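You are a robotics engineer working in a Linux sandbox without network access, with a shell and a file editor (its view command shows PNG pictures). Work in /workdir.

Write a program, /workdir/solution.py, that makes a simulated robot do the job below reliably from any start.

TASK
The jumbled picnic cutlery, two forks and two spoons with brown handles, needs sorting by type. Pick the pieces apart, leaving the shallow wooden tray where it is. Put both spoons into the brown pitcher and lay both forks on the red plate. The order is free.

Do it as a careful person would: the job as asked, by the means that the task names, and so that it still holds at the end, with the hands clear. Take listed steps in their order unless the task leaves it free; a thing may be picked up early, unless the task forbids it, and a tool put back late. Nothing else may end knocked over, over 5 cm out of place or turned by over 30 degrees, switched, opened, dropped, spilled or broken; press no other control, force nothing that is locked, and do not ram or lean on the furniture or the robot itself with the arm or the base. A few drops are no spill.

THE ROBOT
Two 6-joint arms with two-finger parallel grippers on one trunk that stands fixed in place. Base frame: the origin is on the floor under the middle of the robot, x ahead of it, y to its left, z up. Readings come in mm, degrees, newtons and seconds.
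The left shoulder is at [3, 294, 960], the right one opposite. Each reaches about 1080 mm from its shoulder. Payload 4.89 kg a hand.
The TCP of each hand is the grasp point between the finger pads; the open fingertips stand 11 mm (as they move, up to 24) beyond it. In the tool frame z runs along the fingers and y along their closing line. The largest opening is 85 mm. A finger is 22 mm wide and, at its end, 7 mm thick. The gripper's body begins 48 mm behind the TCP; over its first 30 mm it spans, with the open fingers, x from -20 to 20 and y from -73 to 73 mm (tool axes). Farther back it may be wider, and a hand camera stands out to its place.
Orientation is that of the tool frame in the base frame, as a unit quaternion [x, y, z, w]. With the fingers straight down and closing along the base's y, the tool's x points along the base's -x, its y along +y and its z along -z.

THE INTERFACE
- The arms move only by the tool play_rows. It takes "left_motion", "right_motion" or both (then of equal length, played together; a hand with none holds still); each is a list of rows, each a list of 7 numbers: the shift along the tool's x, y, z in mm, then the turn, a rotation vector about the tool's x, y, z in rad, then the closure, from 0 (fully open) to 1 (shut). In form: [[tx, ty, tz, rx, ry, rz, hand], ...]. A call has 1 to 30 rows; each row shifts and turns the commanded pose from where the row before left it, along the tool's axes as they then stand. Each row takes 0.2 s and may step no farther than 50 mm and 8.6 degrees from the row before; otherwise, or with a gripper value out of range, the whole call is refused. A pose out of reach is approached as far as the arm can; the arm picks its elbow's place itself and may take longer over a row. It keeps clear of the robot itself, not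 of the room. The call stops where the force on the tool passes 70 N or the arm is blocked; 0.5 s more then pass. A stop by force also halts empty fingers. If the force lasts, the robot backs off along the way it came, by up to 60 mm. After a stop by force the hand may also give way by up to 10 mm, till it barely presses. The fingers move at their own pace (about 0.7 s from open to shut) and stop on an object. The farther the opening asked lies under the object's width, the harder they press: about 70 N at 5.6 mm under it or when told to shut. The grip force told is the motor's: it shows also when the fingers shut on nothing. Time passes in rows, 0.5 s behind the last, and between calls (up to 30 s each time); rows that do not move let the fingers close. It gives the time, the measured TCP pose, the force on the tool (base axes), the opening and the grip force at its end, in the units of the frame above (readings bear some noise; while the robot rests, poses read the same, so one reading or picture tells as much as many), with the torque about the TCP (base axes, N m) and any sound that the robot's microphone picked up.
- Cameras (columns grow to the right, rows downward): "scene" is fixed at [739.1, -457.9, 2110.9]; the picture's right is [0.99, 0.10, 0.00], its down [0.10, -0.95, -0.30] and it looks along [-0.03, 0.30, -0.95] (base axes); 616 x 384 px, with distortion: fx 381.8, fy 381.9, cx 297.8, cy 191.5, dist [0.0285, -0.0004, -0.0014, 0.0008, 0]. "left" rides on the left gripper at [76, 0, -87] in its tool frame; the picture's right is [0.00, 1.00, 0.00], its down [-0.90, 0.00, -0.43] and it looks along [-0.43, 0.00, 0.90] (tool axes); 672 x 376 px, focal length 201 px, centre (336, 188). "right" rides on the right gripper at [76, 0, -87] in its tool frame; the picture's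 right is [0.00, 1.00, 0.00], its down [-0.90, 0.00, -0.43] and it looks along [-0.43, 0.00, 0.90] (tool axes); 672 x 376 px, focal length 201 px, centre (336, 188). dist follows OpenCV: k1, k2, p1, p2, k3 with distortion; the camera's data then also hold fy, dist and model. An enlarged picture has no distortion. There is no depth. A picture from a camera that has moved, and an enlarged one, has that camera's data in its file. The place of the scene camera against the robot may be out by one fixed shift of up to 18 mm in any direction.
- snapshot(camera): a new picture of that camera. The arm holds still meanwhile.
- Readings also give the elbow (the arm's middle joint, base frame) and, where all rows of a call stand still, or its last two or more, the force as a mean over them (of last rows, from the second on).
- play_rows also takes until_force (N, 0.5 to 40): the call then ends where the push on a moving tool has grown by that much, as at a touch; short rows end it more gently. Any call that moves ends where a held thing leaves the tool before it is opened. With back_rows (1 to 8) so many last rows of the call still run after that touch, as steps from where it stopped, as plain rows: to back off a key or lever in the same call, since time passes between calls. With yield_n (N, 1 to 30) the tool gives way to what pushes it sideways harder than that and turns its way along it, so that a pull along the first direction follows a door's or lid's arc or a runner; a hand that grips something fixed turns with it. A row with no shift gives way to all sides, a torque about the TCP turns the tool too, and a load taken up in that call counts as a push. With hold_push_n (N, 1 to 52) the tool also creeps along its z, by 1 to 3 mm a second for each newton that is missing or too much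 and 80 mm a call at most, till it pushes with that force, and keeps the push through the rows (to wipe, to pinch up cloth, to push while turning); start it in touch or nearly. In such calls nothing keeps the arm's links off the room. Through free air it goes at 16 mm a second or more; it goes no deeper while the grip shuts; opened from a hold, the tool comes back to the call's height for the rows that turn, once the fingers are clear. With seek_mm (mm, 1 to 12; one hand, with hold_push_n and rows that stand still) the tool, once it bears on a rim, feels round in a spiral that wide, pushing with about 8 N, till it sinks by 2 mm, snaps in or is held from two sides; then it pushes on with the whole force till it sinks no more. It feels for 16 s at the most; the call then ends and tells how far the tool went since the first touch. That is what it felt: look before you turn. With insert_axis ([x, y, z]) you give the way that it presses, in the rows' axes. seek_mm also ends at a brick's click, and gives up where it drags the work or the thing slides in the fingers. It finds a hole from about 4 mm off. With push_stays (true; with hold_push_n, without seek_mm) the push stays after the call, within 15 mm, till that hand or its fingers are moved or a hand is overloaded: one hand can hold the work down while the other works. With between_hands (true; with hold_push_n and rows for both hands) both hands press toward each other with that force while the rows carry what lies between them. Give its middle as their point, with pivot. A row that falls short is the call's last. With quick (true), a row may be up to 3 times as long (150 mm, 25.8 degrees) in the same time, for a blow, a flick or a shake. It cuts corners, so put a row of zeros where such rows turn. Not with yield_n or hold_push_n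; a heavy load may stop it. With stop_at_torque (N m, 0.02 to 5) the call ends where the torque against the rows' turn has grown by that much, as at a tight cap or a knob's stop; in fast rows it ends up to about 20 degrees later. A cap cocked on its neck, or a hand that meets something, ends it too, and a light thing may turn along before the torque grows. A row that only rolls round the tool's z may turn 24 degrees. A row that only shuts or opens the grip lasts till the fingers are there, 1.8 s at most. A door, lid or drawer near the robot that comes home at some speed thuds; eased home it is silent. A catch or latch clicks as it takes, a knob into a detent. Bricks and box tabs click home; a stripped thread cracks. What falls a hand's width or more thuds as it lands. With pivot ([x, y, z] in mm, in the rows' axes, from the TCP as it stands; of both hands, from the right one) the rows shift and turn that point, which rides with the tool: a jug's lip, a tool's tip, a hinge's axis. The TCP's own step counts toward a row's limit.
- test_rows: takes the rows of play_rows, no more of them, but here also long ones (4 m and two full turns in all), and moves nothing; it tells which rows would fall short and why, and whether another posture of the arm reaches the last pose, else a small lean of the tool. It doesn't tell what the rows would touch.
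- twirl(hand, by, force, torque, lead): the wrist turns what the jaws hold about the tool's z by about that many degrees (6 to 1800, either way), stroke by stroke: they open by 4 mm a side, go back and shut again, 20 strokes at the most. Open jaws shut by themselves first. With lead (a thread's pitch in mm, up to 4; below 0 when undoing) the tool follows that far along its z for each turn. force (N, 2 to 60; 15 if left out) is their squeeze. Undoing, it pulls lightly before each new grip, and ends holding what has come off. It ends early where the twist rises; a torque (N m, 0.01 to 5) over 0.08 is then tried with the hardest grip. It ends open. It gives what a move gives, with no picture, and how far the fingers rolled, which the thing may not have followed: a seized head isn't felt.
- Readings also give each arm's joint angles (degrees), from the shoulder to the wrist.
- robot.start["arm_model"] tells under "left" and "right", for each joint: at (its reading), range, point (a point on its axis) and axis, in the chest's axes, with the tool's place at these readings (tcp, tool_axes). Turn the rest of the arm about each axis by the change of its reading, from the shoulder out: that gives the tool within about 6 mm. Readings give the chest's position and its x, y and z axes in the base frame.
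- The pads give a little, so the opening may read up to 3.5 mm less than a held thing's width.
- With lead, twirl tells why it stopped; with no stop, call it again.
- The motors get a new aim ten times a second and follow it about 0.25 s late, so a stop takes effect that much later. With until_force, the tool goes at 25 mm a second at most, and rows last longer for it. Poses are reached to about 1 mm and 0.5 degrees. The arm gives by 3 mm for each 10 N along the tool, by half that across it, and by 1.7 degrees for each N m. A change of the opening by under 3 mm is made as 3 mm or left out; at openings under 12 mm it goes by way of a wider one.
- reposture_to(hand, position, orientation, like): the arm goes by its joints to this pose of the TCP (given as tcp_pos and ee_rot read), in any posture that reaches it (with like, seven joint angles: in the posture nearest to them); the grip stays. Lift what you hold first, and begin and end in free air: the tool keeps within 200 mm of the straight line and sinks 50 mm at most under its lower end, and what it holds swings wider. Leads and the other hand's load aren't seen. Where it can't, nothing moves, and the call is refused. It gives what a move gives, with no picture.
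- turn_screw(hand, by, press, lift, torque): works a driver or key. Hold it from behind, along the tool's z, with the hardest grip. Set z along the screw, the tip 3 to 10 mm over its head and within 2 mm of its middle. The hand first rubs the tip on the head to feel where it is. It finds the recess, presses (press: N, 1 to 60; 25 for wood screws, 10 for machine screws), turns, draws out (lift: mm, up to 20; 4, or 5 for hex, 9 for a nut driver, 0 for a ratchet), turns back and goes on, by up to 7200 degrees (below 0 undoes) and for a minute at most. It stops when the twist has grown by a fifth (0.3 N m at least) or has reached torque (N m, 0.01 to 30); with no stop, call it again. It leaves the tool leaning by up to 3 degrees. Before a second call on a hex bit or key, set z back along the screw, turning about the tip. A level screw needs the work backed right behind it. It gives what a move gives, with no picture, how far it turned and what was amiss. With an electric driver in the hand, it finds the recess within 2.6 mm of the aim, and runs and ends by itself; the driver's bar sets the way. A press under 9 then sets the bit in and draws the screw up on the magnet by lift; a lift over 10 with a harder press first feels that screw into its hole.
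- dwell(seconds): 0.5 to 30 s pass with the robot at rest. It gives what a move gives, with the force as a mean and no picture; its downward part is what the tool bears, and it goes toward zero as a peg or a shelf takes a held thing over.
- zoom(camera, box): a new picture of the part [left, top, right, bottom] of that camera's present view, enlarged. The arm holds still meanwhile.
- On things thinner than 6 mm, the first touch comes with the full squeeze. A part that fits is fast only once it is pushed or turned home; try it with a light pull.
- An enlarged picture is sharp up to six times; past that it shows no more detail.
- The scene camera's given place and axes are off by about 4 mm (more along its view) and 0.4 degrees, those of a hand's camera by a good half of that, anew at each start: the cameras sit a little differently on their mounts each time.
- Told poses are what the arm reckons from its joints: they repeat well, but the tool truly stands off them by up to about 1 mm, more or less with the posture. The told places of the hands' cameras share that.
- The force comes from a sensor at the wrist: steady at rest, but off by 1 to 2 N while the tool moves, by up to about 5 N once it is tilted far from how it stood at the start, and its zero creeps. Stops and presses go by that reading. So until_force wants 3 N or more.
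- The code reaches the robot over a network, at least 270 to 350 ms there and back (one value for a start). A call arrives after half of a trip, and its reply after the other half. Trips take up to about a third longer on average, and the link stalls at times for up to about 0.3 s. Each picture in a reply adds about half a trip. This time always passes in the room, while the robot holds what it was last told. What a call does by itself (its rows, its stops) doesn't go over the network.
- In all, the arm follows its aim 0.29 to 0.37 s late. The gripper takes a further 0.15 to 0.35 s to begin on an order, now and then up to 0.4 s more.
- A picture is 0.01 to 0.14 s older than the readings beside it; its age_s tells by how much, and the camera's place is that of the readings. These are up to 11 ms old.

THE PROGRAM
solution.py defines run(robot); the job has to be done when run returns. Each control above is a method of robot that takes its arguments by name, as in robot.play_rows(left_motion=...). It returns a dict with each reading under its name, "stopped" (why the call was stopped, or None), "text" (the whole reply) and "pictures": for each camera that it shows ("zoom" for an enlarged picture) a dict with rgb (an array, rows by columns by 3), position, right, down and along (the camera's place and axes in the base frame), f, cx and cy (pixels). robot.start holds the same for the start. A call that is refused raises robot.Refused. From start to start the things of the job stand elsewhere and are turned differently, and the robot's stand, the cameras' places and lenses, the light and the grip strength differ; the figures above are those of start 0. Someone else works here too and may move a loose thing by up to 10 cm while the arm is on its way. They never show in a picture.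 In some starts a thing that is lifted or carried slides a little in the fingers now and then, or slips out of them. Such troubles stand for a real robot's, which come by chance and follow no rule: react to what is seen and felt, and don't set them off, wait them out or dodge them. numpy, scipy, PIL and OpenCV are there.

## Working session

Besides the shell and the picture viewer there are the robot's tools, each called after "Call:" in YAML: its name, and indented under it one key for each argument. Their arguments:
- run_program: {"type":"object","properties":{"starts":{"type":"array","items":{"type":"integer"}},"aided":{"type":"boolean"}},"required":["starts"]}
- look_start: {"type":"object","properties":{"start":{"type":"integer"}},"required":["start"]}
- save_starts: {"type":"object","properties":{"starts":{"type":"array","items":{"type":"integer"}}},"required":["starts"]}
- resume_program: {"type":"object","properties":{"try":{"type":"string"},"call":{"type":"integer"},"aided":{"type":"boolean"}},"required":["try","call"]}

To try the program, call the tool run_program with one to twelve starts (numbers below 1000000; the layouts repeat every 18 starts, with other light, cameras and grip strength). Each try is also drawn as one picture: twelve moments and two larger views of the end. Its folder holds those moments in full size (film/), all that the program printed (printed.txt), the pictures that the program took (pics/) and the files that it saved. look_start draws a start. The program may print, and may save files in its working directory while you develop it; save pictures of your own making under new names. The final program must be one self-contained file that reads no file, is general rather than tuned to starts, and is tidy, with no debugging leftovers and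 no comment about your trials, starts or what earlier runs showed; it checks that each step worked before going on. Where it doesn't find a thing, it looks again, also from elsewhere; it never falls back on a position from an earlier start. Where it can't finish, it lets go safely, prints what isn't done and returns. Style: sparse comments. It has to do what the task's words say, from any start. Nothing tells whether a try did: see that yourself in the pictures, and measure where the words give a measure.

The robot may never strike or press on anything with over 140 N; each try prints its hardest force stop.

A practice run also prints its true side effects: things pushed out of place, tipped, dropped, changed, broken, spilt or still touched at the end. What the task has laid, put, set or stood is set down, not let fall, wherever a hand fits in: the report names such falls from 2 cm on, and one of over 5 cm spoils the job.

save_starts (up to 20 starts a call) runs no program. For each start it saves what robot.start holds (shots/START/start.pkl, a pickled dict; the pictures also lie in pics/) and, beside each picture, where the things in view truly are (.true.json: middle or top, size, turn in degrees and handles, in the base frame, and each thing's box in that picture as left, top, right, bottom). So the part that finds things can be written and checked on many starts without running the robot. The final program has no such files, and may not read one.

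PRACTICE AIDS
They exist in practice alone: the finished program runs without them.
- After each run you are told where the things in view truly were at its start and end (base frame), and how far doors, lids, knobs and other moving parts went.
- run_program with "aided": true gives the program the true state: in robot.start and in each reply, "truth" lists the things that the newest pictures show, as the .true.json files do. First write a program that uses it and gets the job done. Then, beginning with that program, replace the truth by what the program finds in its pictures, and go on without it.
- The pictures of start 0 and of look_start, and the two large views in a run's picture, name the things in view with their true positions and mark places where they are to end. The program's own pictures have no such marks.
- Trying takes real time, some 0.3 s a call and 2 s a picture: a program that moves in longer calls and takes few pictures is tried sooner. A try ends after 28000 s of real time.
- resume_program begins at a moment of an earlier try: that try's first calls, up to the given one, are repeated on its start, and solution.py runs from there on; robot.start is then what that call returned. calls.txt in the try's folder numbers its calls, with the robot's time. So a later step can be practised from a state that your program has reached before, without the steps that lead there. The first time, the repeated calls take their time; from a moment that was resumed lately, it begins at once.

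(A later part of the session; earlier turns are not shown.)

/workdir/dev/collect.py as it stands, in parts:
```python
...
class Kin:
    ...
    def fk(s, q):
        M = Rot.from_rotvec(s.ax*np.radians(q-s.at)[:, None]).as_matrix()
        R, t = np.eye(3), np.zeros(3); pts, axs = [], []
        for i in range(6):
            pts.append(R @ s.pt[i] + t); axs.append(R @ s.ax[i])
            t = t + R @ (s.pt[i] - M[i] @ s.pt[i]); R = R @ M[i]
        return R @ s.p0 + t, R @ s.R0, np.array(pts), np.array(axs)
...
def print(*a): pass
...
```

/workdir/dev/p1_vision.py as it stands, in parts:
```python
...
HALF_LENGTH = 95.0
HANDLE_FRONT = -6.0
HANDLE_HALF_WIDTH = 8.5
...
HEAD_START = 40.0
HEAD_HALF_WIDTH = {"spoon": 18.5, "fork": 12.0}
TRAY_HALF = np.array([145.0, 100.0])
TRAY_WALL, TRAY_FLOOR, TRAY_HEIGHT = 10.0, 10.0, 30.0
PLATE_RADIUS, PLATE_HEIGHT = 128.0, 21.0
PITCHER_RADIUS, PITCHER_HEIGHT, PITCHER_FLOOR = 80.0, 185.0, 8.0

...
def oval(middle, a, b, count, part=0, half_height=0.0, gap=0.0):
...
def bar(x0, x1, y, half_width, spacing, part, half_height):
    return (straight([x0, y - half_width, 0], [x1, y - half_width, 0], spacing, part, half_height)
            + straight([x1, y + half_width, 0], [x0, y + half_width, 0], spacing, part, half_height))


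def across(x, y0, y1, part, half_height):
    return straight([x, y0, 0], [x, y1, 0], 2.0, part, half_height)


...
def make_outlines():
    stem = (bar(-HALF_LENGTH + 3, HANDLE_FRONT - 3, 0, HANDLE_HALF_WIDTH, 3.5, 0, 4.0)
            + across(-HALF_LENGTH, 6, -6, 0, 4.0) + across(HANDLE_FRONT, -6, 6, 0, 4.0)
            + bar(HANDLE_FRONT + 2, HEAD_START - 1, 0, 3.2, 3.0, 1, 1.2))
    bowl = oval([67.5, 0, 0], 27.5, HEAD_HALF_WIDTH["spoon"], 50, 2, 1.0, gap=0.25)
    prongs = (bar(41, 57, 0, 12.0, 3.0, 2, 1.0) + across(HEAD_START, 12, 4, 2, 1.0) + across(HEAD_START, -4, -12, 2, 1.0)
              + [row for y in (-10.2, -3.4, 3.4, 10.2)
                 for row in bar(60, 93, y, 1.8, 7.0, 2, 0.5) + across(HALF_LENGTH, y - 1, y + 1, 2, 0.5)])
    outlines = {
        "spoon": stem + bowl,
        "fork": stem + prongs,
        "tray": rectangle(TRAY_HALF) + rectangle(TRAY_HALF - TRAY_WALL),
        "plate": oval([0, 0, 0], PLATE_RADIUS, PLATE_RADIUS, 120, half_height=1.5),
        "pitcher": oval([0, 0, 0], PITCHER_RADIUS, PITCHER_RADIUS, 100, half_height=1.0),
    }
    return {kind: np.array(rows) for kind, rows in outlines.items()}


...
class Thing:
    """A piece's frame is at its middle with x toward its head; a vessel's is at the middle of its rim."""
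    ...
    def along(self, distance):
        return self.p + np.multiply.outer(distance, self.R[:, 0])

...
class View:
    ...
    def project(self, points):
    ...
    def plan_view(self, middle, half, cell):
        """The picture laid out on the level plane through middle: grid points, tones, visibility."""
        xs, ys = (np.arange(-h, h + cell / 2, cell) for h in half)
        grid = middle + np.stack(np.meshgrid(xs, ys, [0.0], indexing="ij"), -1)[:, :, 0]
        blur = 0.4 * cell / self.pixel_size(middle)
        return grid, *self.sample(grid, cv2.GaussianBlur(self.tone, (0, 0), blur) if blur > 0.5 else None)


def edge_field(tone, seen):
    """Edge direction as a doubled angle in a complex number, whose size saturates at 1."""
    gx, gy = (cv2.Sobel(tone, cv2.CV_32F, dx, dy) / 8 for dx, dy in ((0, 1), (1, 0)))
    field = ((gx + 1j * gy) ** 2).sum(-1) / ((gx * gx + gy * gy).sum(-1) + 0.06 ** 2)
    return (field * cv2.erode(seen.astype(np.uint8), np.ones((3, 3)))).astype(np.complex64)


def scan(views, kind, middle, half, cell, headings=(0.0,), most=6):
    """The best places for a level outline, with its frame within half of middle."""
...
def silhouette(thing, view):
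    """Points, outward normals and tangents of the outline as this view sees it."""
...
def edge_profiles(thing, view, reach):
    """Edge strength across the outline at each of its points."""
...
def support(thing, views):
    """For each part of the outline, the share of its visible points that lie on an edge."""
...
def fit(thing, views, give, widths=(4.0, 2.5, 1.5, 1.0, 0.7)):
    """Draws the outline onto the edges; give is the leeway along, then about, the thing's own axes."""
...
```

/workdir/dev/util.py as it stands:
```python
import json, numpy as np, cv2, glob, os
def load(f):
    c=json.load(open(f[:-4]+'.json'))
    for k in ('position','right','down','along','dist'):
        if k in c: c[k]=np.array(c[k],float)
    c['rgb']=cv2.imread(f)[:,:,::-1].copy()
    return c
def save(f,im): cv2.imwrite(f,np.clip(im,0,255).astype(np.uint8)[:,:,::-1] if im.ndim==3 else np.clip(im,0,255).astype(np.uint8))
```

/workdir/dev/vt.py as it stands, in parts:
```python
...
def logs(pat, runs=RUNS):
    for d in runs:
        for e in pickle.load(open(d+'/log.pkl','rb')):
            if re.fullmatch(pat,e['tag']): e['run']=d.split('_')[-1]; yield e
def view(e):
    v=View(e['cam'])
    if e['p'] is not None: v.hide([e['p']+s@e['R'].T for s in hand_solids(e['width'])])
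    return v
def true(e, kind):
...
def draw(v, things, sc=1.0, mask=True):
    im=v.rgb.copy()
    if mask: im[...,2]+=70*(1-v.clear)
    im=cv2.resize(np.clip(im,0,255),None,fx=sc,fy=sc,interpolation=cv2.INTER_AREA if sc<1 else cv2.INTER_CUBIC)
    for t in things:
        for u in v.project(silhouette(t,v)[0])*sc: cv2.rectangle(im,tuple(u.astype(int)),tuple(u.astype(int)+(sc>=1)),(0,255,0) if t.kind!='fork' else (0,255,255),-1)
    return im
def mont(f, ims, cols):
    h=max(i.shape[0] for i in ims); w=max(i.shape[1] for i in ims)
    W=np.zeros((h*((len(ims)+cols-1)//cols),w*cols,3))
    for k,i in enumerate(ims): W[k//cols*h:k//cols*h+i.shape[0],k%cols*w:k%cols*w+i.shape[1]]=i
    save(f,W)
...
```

```bash
cd /workdir && cat > dev/t7.py <<'EOF'
exec(open('dev/vt.py').read())
ims=[]
for e in list(logs('inside'))[:20]:
    v=view(e); pit=true(e,'pitcher')[0]
    u=v.project(silhouette(pit,v)[0]); lo=np.maximum(u.min(0)-10,0).astype(int); hi=(u.max(0)+10).astype(int)
    im=v.rgb[lo[1]:hi[1],lo[0]:hi[0]]
    ims.append(cv2.resize(255*(im/255)**.6,(240,240),interpolation=cv2.INTER_AREA))
    print(e['run'],[(t['name'],(np.array(t['centre'])-pit.p).round(),t['tilt'],t.get('yaw')) for t in e['truth'] if t['name']=='spoon' and np.linalg.norm((np.array(t['centre'])-pit.p)[:2])<80])
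mont('pics/a.png',ims,5)
s=pickle.load(open('shots/0/start.pkl','rb'))
for side in ('left','right'): print({k:np.round(v,2).tolist() for k,v in s['arm_model'][side].items() if k in('at','range','point','axis')})
EOF
python3 dev/t7.py; cat runs/007_start2/out.txt | cut -c1-200 | grep -v "^[0-9]* *\(scene\|lifted\|above\)" | head -24
```

```text
start0 [('spoon', array([-30.,  16., -90.]), 110, -6.0)]
start0 [('spoon', array([-31.,  16., -90.]), 110, -6.0), ('spoon', array([  -6.,  -10., -105.]), 128, -12.0)]
start1 [('spoon', array([  -2.,    0., -108.]), 132, -6.0)]
start1 [('spoon', array([  -2.,    1., -108.]), 132, -6.0), ('spoon', array([ -12.,  -22., -100.]), 123, -16.0)]
start2 [('spoon', array([  -2.,   -4., -108.]), 132, 5.0)]
start2 [('spoon', array([  -2.,    1., -108.]), 132, -1.0), ('spoon', array([  -7.,  -21., -100.]), 124, -7.0)]
start3 [('spoon', array([  -2.,   -2., -108.]), 131, 16.0)]
start3 [('spoon', array([  -2.,   -2., -108.]), 131, 16.0), ('spoon', array([ -2., -25., -99.]), 123, 9.0)]
start6 [('spoon', array([-29.,  15., -91.]), 111, -6.0)]
start6 [('spoon', array([   3.,   16., -101.]), 125, -26.0), ('spoon', array([  -3.,   -3., -106.]), 131, -25.0)]
start9 [('spoon', array([  -2.,   -4., -108.]), 132, 8.0)]
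start9 [('spoon', array([  -2.,    3., -108.]), 132, -1.0), ('spoon', array([ -10.,  -23., -100.]), 123, -14.0)]
start14 [('spoon', array([-34.,  12., -89.]), 109, 3.0)]
start14 [('spoon', array([-32.,  17., -90.]), 109, -4.0), ('spoon', array([-26., -17., -94.]), 115, -25.0)]
start15 [('spoon', array([  -3.,   -2., -108.]), 132, -7.0)]
start15 [('spoon', array([   2.,    4., -104.]), 130, -15.0), ('spoon', array([  -6.,  -15., -102.]), 128, -16.0)]
start16 [('spoon', array([-34.,  13., -90.]), 110, 4.0)]
start16 [('spoon', array([-34.,  14., -90.]), 109, 4.0), ('spoon', array([  -2.,   -1., -109.]), 132, 5.0)]
start17 [('spoon', array([  -0.,   -8., -106.]), 130, 20.0)]
start17 [('spoon', array([  -2.,   -2., -108.]), 131, 17.0), ('spoon', array([-28., -33., -89.]), 107, 4.0)]
{'at': [24.28, -8.57, 0.0, 74.09, 65.52, 89.97, 24.26], 'range': [[-170.0, 170.0], [-95.0, 112.0], [0.0, 0.0], [2.0, 164.0], [-66.0, 273.0], [-170.0, 170.0], [-175.0, 175.0]], 'point': [[60.0, 420.0, 0.0], [3.2, 294.2, 0.0], [3.2, 294.2, 0.0], [-0.6, 439.7, 420.3], [324.6, 293.0, 582.7], [272.3, 177.2, 582.7], [363.5, 136.0, 482.7]], 'axis': [[0.0, 0.0, -1.0], [0.41, 0.91, 0.0], [0.0, 0.0, 0.0], [0.41, 0.91, 0.0], [-0.41, -0.91, 0.0], [0.91, -0.41, 0.0], [0.0, 0.0, 1.0]]}
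{'at': [-2.29, -8.56, 0.0, 79.18, 70.68, 90.01, -2.34], 'range': [[-170.0, 170.0], [-95.0, 112.0], [0.0, 0.0], [2.0, 164.0], [-66.0, 273.0], [-170.0, 170.0], [-175.0, 175.0]], 'point': [[60.0, -420.0, 0.0], [65.5, -282.1, 0.0], [65.5, -282.1, 0.0], [-3.0, -410.5, 420.3], [366.5, -425.2, 550.3], [371.6, -298.3, 550.3], [471.6, -302.4, 450.4]], 'axis': [[0.0, 0.0, 1.0], [0.04, 1.0, 0.0], [0.0, 0.0, 0.0], [0.04, 1.0, 0.0], [-0.04, -1.0, 0.0], [-1.0, 0.04, -0.0], [0.0, -0.0, -1.0]]}
    held_spoon spoon [39.3  0.1 68.7] 4 w 17.9
    held2_spoon spoon [36.7  0.7 70.9] 98 w 17.9
    held3_spoon spoon [37.3 -0.2 70.3] 98 w 17.9
tip [   2.   16. -177.] tcp [-29.  19.  -6.] [1.2, 1.1, 1.8] [-0.17, 0.12, -0.17]
 down [('spoon', 893, 224, 993, -7, 98), ('tcher', 921, 188, 982, -38, 0), ('spoon', 749, -55, 915, 27, 4), ('fork', 746, 15, 904, 2, 0), ('plate', 894, -268, 900, -176, 0), ('fork', 748, -55, 904, 2,
 released [('spoon', 894, 204, 966, 5, 132), ('tcher', 921, 188, 982, -38, 0), ('spoon', 749, -55, 915, 27, 4), ('fork', 746, 15, 904, 2, 0), ('plate', 894, -268, 900, -176, 0), ('fork', 748, -55, 904
    held_spoon spoon [38.2  0.4 69.5] 6 w 17.9
    held2_spoon spoon [39.5  0.8 74.5] 98 w 17.9
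    held3_spoon spoon [39.4  0.3 74.6] 98 w 17.9
tip [   1.  -32. -177.] tcp [-28. -30.  -6.] [0.8, 2.5, 1.5] [-0.32, 0.06, -0.18]
 down [('spoon', 894, 204, 966, 5, 132), ('tcher', 921, 188, 982, -38, 0), ('spoon', 893, 176, 989, -4, 98), ('fork', 746, 15, 904, 2, 0), ('plate', 894, -268, 900, -176, 0), ('fork', 748, -55, 904, 2
 released [('spoon', 893, 207, 966, -1, 132), ('tcher', 921, 187, 982, -37, 0), ('spoon', 888, 185, 974, -7, 124), ('fork', 746, 15, 904, 2, 0), ('plate', 894, -268, 900, -176, 0), ('fork', 748, -55, 
    held_fork fork [17.8  0.2 31.8] 0 w 17.9
    held2_fork fork [17.1  0.1 32.4] 0 w 17.9
    held_fork fork [15.9  0.5 30.9] 0 w 17.9
    held2_fork fork [15.7  0.2 31.4] 0 w 17.9
    held2_fork fork [-9.3 38.  87.1] 3 w 17.9
 end [('spoon', 893, 207, 966, -1, 132), ('tcher', 921, 187, 982, -37, 0), ('spoon', 888, 185, 974, -7, 124), ('fork', 900, -249, 910, -20, 3), ('plate', 894, -268, 900, -176, 0), ('fork', 888, -285, 
```

View /workdir/pics/a.png

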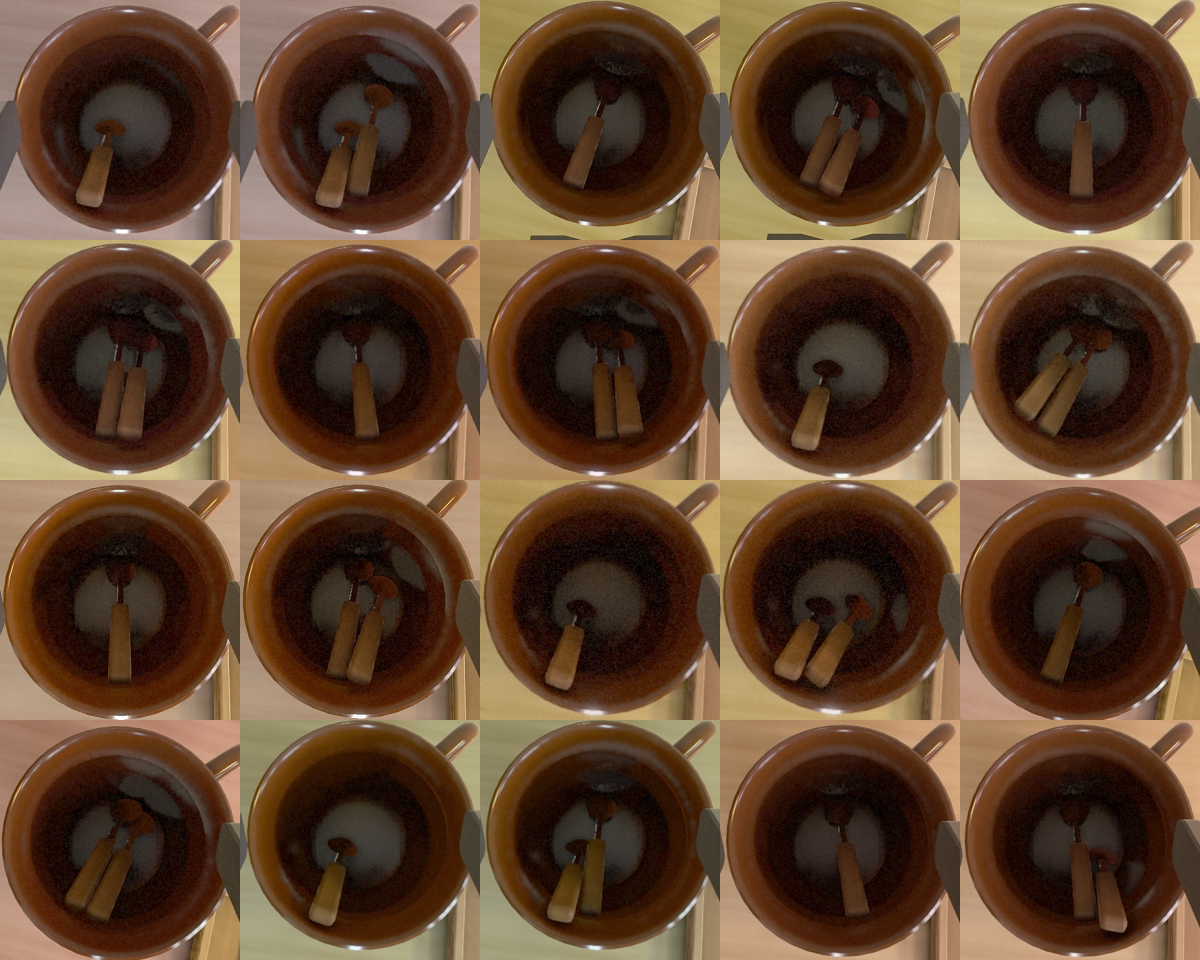

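```bash
cd /workdir && python3 - <<'EOF'
import re
s=open('dev/p1_vision.py').read()
s=s.replace('HANDLE_FRONT = -6.0','HANDLE_FRONT = -5.0').replace('{"spoon": 18.5, "fork": 12.0}','{"spoon": 19.0, "fork": 11.5}')
s=s.replace('''    stem = (bar(-HALF_LENGTH + 3, HANDLE_FRONT - 3, 0, HANDLE_HALF_WIDTH, 3.5, 0, 4.0)
            + across(-HALF_LENGTH, 6, -6, 0, 4.0) + across(HANDLE_FRONT, -6, 6, 0, 4.0)''','''    stem = (bar(-HALF_LENGTH + 3, HANDLE_FRONT - 3, 0, HANDLE_HALF_WIDTH, 3.5, 0, 3.0)
            + across(-HALF_LENGTH, 6, -6, 0, 3.0) + across(HANDLE_FRONT, -6, 6, 0, 3.0)''')
s=s.replace('oval([67.5, 0, 0], 27.5,','oval([67, 0, 3], 28,')
s=s.replace('''bar(41, 57, 0, 12.0, 3.0, 2, 1.0) + across(HEAD_START, 12, 4, 2, 1.0) + across(HEAD_START, -4, -12, 2, 1.0)
              + [row for y in (-10.2, -3.4, 3.4, 10.2)
                 for row in bar(60, 93, y, 1.8,''','''bar(41, 57, 0, HEAD_HALF_WIDTH["fork"], 3.0, 2, 1.0)
              + across(HEAD_START, 11, 4, 2, 1.0) + across(HEAD_START, -4, -11, 2, 1.0)
              + [row for y in (-9.9, -3.3, 3.3, 9.9)
                 for row in bar(60, 93, y, 1.7,''')
s+='''

def busiest_level(views, middle, half):
    """The height at which the edges in two views agree best."""
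    def agreement(z):
        a, b = (edge_field(*view.plan_view(np.r_[middle[:2], z], half, 4.0)[1:]) for view in views)
        return (a * b.conj()).real.sum()
    return max(np.arange(middle[2] - 200, middle[2] + 200, 5), key=agreement)
'''
open('dev/p1_vision.py','w').write(s)
EOF
cat > dev/t8.py <<'EOF'
exec(open('dev/vt.py').read())
cal=pickle.load(open('dev/cal.pkl','rb'))
ims=[]
for l,r in zip(list(logs('over_left')),list(logs('over_right'))):
    vs=[view(l),view(r)]
    for v,e,s in zip(vs,(l,r),('left','right')): v.position=v.position-e['R']@cal[(l['run'],s)]
    T={k:true(l,k)[0] if true(l,k) else true(r,k)[0] for k in('tray','plate','pitcher')}
    t0=time.time(); z=busiest_level(vs,np.array([870,-50,900.]),(330,480)); out=[l['run'],'level %.0f'%(z-T['tray'].p[2]+30)]; F=[]
    for k,h,cell,hd in (('tray',30,4,np.arange(-90,90,3)),('plate',21,4,[0]),('pitcher',185,3,[0])):
        C=[t for dz in np.arange(-35,10,7) for t in scan(vs,k,np.array([870,-50,z+h+dz]),(330,480),cell,hd,2)]
        C=sorted(C,key=lambda t:-t.score)[:4]
        G=sorted([fit(c,vs,[10,10,10,.01,.01,4 if k=='tray' else .01],(4,3,2,1.5)) for c in C],key=lambda t:-t.score)
        f=G[0]; F.append(f)
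        out+=[k,f.p-T[k].p,'%.2f/%.2f'%(C[0].score,f.score)]+(['yaw %.1f'%(f.heading-T[k].heading)] if k=='tray' else [])
    print(*out,'%.1fs'%(time.time()-t0))
    if len(ims)<4: ims+=[draw(v,F) for v in vs]
mont('pics/a.png',ims,2)
EOF
python3 dev/t8.py
```

```text
Traceback (most recent call last):
  File "/workdir/dev/t8.py", line 7, in <module>
    T={k:true(l,k)[0] if true(l,k) else true(r,k)[0] for k in('tray','plate','pitcher')}
                                        ~~~~~~~~~^^^
IndexError: list index out of range
```

View /workdir/pics/a.png

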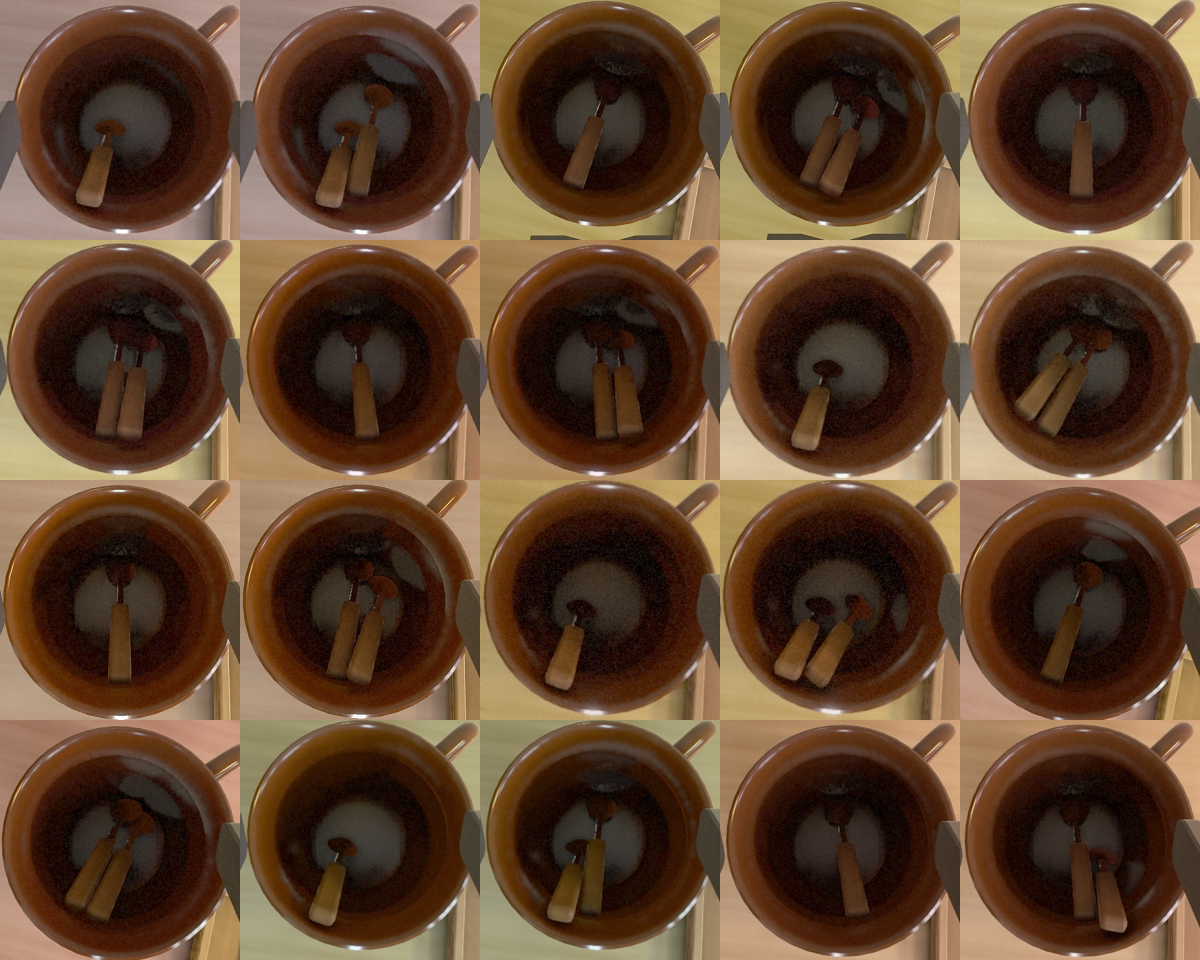

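```bash
cd /workdir && cat > dev/t9.py <<'EOF'
exec(open('dev/vt.py').read())
for e in list(logs('over_left'))[:1]:
    for t in e['truth']: print(t)
print({t['name'] for e in logs('.*') for t in e['truth'] or []})
EOF
python3 dev/t9.py
```

```text
{'name': 'spoon', 'centre': [824.0, -67.0, 918.0], 'size': [190.0, 34.0, 11.0], 'yaw': 21.0, 'tilt': 4, 'foot_top_z': [906.0, 930.0]}
{'name': 'brown pitcher', 'centre': [1015.0, 90.0, 985.0], 'size': [242.0, 178.0, 186.0], 'yaw': -43.0, 'tilt': 0, 'foot_top_z': [892.0, 1078.0]}
{'name': 'spoon', 'centre': [820.0, -136.0, 918.0], 'size': [190.0, 34.0, 11.0], 'yaw': 22.0, 'tilt': 4, 'foot_top_z': [906.0, 930.0]}
{'name': 'fork', 'centre': [824.0, -66.0, 908.0], 'size': [190.0, 24.0, 11.0], 'yaw': -3.0, 'tilt': 0, 'foot_top_z': [902.0, 913.0]}
{'name': 'enamel plate', 'centre': [878.0, -399.0, 903.0], 'size': [256.0, 256.0, 22.0], 'yaw': -166.0, 'tilt': 0, 'foot_top_z': [892.0, 914.0]}
{'name': 'fork', 'centre': [820.0, -136.0, 908.0], 'size': [190.0, 24.0, 11.0], 'yaw': -3.0, 'tilt': 0, 'foot_top_z': [902.0, 913.0]}
{'pastry brush', 'fruit tray', 'linen cabinet top drawer', 'front left burner knob', 'folded napkin', 'brown pitcher', 'pan cabinet drawer', 'back left burner knob', 'fork', 'enamel plate', 'spoon'}
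```

```bash
cd /workdir && python3 - <<'EOF'
s=open('dev/t8.py').read()
s=s.replace("for k in('tray','plate','pitcher')}","for k in('plate','pitcher')}; fk=true(l,'fork'); T['tray']=Thing('tray',np.r_[(fk[0].p+fk[-1].p)[:2]/2,T['plate'].p[2]+9],fk[0].R)")
open('dev/t8.py','w').write(s)
EOF
python3 dev/t8.py
```

```text
start0 level 13 tray [ 1.07 -0.26 -3.97] 0.71/0.77 yaw -0.0 plate [ 3.88 -3.32 -6.99] 0.83/0.94 pitcher [ 6.84 -0.36  0.17] 0.79/0.97 2.3s
start1 level 11 tray [ 0.39  1.27 -0.53] 0.70/0.83 yaw -0.1 plate [ 2.68  1.7  -4.92] 0.84/0.98 pitcher [2.36 1.31 2.62] 0.79/0.93 2.1s
start2 level 6 tray [ 2.27 -0.23 -4.08] 0.70/0.77 yaw 0.1 plate [ 5.72 -2.41 -8.34] 0.86/0.97 pitcher [5.97 0.35 0.35] 0.87/0.97 2.1s
start3 level 9 tray [ 0.56 -0.69 -3.71] 0.71/0.79 yaw 0.3 plate [ 2.97 -1.11 -7.25] 0.84/0.97 pitcher [ 4.94  1.52 -3.66] 0.86/0.97 2.1s
start6 level 11 tray [ 0.42  0.08 -2.66] 0.70/0.85 yaw 0.2 plate [ 1.8   0.95 -6.67] 0.69/0.96 pitcher [ 3.62  1.72 -1.52] 0.87/0.95 2.1s
start7 level 4 tray [ 1.12 -1.44 -7.15] 0.68/0.85 yaw -0.3 plate [-0.13 -4.09 -8.42] 0.86/0.97 pitcher [ 6.92 -0.4  -5.  ] 0.88/0.98 2.1s
start9 level 14 tray [ 0.05 -2.91 -3.6 ] 0.68/0.81 yaw 0.2 plate [-1.2  -2.75 -4.4 ] 0.77/0.97 pitcher [ 4.51 -1.3  -2.94] 0.86/0.98 2.1s
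start11 level 14 tray [ 0.57  2.85 -7.4 ] 0.65/0.82 yaw 0.4 plate [ 0.64 -1.8  -5.53] 0.88/0.98 pitcher [-1.42 -1.74 -0.87] 0.85/0.92 2.1s
start14 level 12 tray [ 0.21  0.96 -2.08] 0.61/0.79 yaw -0.3 plate [ 0.44  1.05 -5.81] 0.82/0.97 pitcher [ 3.43  1.4  -0.03] 0.85/0.97 2.1s
start15 level 9 tray [ 2.5  -0.34 -2.56] 0.68/0.79 yaw 0.1 plate [ 3.78 -1.88 -5.69] 0.78/0.98 pitcher [ 8.96  2.05 -0.81] 0.83/0.96 2.1s
start16 level 15 tray [-2.41 -1.59 -0.15] 0.62/0.77 yaw 0.3 plate [-1.39 -0.77 -3.88] 0.86/0.97 pitcher [ 0.05 -0.53 -0.59] 0.83/0.94 2.1s
start17 level 16 tray [ 2.34  3.97 -6.33] 0.69/0.85 yaw 0.4 plate [ 0.24  0.75 -4.82] 0.80/0.94 pitcher [ 6.04 -0.36 -0.77] 0.76/0.96 2.1s
```

View /workdir/pics/a.png

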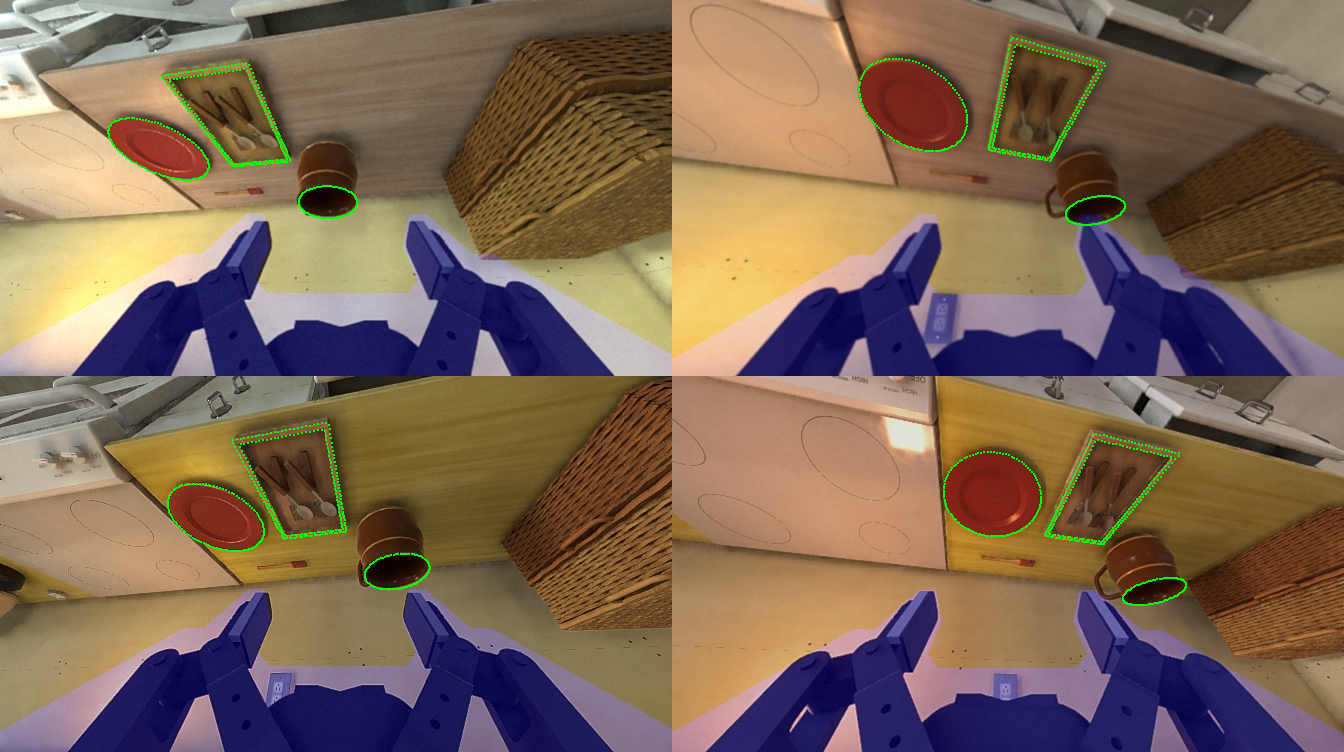

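```bash
cd /workdir && cat >> dev/vt.py <<'EOF'
cal=pickle.load(open('dev/cal.pkl','rb'))
def cview(e,side):
    v=view(e); v.position=v.position-e['R']@cal[(e['run'],side)]; return v
EOF
cat > dev/t10.py <<'EOF'
exec(open('dev/vt.py').read())
import p1_vision as V
def resid(t,v,reach=6):
    P,N,T,off,st,seen=edge_profiles(t,v,reach)
    m=(st**3@off)/((st**3).sum(1)+1e-18)
    sheet=np.cross(P-v.position,T); gain=sheet/(sheet*N).sum(1,keepdims=True)
    ok=seen&(st.max(1)>.05**2)
    return np.c_[m,gain[:,2]][ok]
for kind,tags in (('plate',(('plate','right'),('laid','right'),('over_right','right'),('over_left','left'))),('pitcher',(('stage','left'),('above','left'),('inside','left'),('over_left','left')))):
    for tag,side in tags:
        R=np.vstack([resid(true(e,kind)[0],cview(e,side),5) for e in logs(tag) if e['p'] is not None and true(e,kind)])
        bins=np.percentile(R[:,1],[0,20,40,60,80,100])
        print(kind,tag,[('%.2f'%np.median(R[(R[:,1]>=a)&(R[:,1]<=b),1]),'%.1f'%np.median(R[(R[:,1]>=a)&(R[:,1]<=b),0])) for a,b in zip(bins,bins[1:])])
ims=[]
for tag,side,kind in (('plate','right','plate'),('laid','right','plate'),('stage','left','pitcher'),('above','left','pitcher')):
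    e=[e for e in logs(tag) if e['p'] is not None][3]; ims.append(draw(cview(e,side),true(e,kind)))
mont('pics/a.png',ims,2)
EOF
python3 dev/t10.py
```

```text
plate plate [('0.57', '-3.0'), ('0.59', '-3.0'), ('0.66', '-2.8'), ('0.74', '-3.0'), ('0.78', '-3.6')]
plate laid [('0.29', '-2.9'), ('0.36', '-2.8'), ('0.44', '-3.3'), ('0.51', '-3.0'), ('0.58', '-2.9')]
plate over_right [('-0.35', '-0.1'), ('-0.04', '-0.7'), ('0.33', '-2.1'), ('0.66', '-3.8'), ('0.91', '-4.4')]
plate over_left [('-0.86', '0.9'), ('-0.44', '-0.3'), ('0.26', '-2.3'), ('0.97', '-4.5'), ('1.40', '-4.8')]
pitcher stage [('-0.87', '-4.8'), ('-0.33', '-0.8'), ('0.42', '0.4'), ('1.15', '0.3'), ('1.75', '-0.0')]
pitcher above [('0.23', '1.2'), ('0.51', '1.6'), ('0.77', '1.7'), ('1.01', '1.8'), ('1.11', '2.4')]
pitcher inside [('0.30', '-0.2'), ('0.38', '0.7'), ('0.41', '3.2'), ('0.43', '3.6'), ('0.44', '3.6')]
pitcher over_left [('-0.94', '-4.8'), ('-0.49', '-2.5'), ('0.28', '-0.2'), ('1.03', '-1.3'), ('1.49', '-1.7')]
```

View /workdir/pics/a.png

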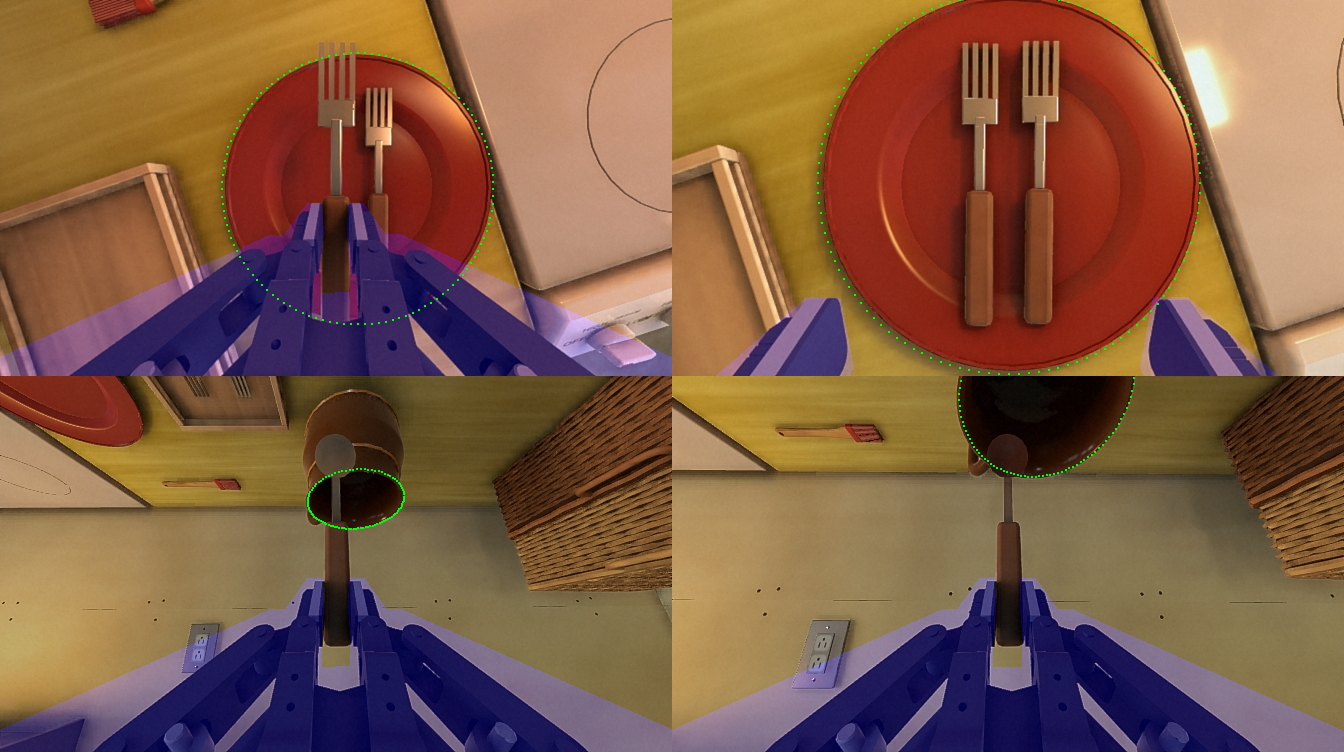

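```bash
cd /workdir && sed -i 's/PLATE_RADIUS, PLATE_HEIGHT = 128.0, 21.0/PLATE_RADIUS, PLATE_HEIGHT = 126.5, 18.0/; s/PITCHER_RADIUS, PITCHER_HEIGHT, PITCHER_FLOOR = 80.0, 185.0, 8.0/PITCHER_RADIUS, PITCHER_HEIGHT, PITCHER_FLOOR = 80.5, 185.0, 8.0/' dev/p1_vision.py && cat > dev/t11.py <<'EOF'
exec(open('dev/vt.py').read())
ims=[]
for l,r in zip(list(logs('overz_left')),list(logs('overz_right'))):
    vs=[cview(l,'left'),cview(r,'right')]
    T=true(l,'spoon')+true(l,'fork'); z0=true(l,'fork')[0].p[2]-15.5
    mid=np.r_[np.mean([t.p for t in T],0)[:2],z0+20]
    t0=time.time(); C=[]
    for kind in('spoon','fork'):
        for v in vs:
            for c in scan([v],kind,mid,(150,120),2,np.arange(0,360,3),5):
                ray=(c.p-v.position)/(c.p-v.position)[2]
                o=[replace(c,p=c.p+ray*dz) for dz in np.arange(-18,21,3)]
                b=max(o,key=lambda t:support(t,[w for w in vs if w is not v]).mean())
                f=fit(b,vs,[6,6,6,.1,6,5],(3,2,1.5,1)); f.raw=c.score; C.append(f)
    C.sort(key=lambda t:-t.score); K=[]
    for c in C:
        if all(np.linalg.norm((c.along(np.array([-80,0,80]))-k.along(np.array([-80,0,80])))[:,:2],axis=1).max()>9 for k in K): K.append(c)
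    out=[]
    for k in K[:7]:
        t=min((t for t in T if t.kind==k.kind),key=lambda t:np.linalg.norm(t.along(90)-k.along(90))+np.linalg.norm(t.p-k.p))
        ok=np.linalg.norm(t.along(90)-k.along(90))<14 and np.linalg.norm(t.p-k.p)<12
        out.append('%s %.2f/%.2f %s'%(k.kind[0],k.raw,k.score,(k.p-t.p).round() if ok else 'FALSE'))
    print(l['run'],' | '.join(out),'%.1fs'%(time.time()-t0))
    if l['run'] in('start0','start16'): ims+=[draw(v,K[:4]) for v in vs]
mont('pics/a.png',ims,2)
EOF
python3 dev/t11.py
```

```text
start0 s 0.64/0.88 [ 3. -0. -1.] | s 0.62/0.88 [ 2.  1. -1.] | f 0.51/0.71 [ 3.  1. -3.] | f 0.51/0.69 FALSE | f 0.55/0.68 FALSE | f 0.54/0.68 FALSE | f 0.52/0.68 FALSE 0.9s
start1 s 0.66/0.90 [1. 2. 1.] | s 0.63/0.86 [1. 2. 1.] | f 0.56/0.79 FALSE | f 0.55/0.74 FALSE | f 0.55/0.72 FALSE | f 0.54/0.71 FALSE | f 0.53/0.69 FALSE 0.9s
start2 s 0.60/0.89 [ 5.  1. -4.] | s 0.55/0.84 [ 4.  1. -4.] | f 0.52/0.74 [ 5.  1. -4.] | f 0.50/0.73 [ 5.  1. -2.] | f 0.51/0.72 FALSE | f 0.51/0.71 FALSE | f 0.54/0.69 FALSE 0.9s
start3 s 0.65/0.92 [ 2.  0. -3.] | s 0.66/0.90 [ 3.  1. -4.] | f 0.55/0.76 FALSE | f 0.53/0.72 FALSE | f 0.53/0.72 FALSE | f 0.54/0.71 FALSE | f 0.54/0.67 FALSE 0.9s
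start6 s 0.63/0.83 [2. 2. 1.] | s 0.64/0.79 [ 1.  2. -7.] | f 0.53/0.74 [ 3.  2. -2.] | f 0.51/0.72 FALSE | s 0.53/0.69 [ 5. -5. -7.] | f 0.53/0.69 FALSE | f 0.52/0.69 FALSE 0.9s
start7 s 0.70/0.92 [ 2. -1. -4.] | s 0.62/0.90 [ 2. -1. -5.] | f 0.53/0.77 [ 2. -1. -5.] | s 0.66/0.74 FALSE | f 0.50/0.70 FALSE | f 0.53/0.68 FALSE | f 0.49/0.68 FALSE 0.9s
start9 s 0.57/0.93 [ 0. -1. -2.] | s 0.69/0.93 [-0. -2. -1.] | f 0.52/0.80 [ 0. -2. -1.] | f 0.53/0.73 FALSE | f 0.54/0.71 FALSE | f 0.52/0.70 FALSE | s 0.51/0.70 [-6.  9.  0.] 0.9s
start11 s 0.57/0.92 [-1. -1.  1.] | s 0.64/0.86 [-1. -0.  0.] | s 0.61/0.76 [  3.  -6. -10.] | f 0.48/0.74 [-1. -1. -0.] | f 0.50/0.73 FALSE | f 0.55/0.68 FALSE | f 0.54/0.68 FALSE 0.9s
start14 s 0.66/0.92 [-1.  2.  0.] | s 0.55/0.87 [-0.  1. -0.] | f 0.55/0.82 [-0.  2.  0.] | f 0.53/0.75 [0. 2. 1.] | s 0.52/0.73 FALSE | f 0.54/0.73 FALSE | f 0.52/0.69 FALSE 0.9s
start15 s 0.57/0.90 [ 3. -0. -1.] | s 0.47/0.86 [ 3.  0. -2.] | f 0.51/0.79 [ 3.  0. -2.] | f 0.51/0.77 [ 4.  1. -3.] | f 0.48/0.74 FALSE | f 0.55/0.69 FALSE | f 0.48/0.69 FALSE 0.9s
start16 s 0.62/0.93 [-2. -0.  3.] | s 0.53/0.90 [-3. -0.  2.] | f 0.50/0.78 [-3. -0.  2.] | f 0.51/0.73 FALSE | s 0.68/0.72 [ 1. -4. -9.] | f 0.54/0.70 FALSE | f 0.53/0.69 FALSE 0.9s
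start17 s 0.62/0.90 [-2. -0.  3.] | s 0.57/0.87 [-2.  0.  3.] | f 0.52/0.75 [-1.  1.  3.] | f 0.57/0.72 FALSE | f 0.56/0.69 FALSE | f 0.55/0.68 FALSE | f 0.56/0.68 FALSE 1.0s
```

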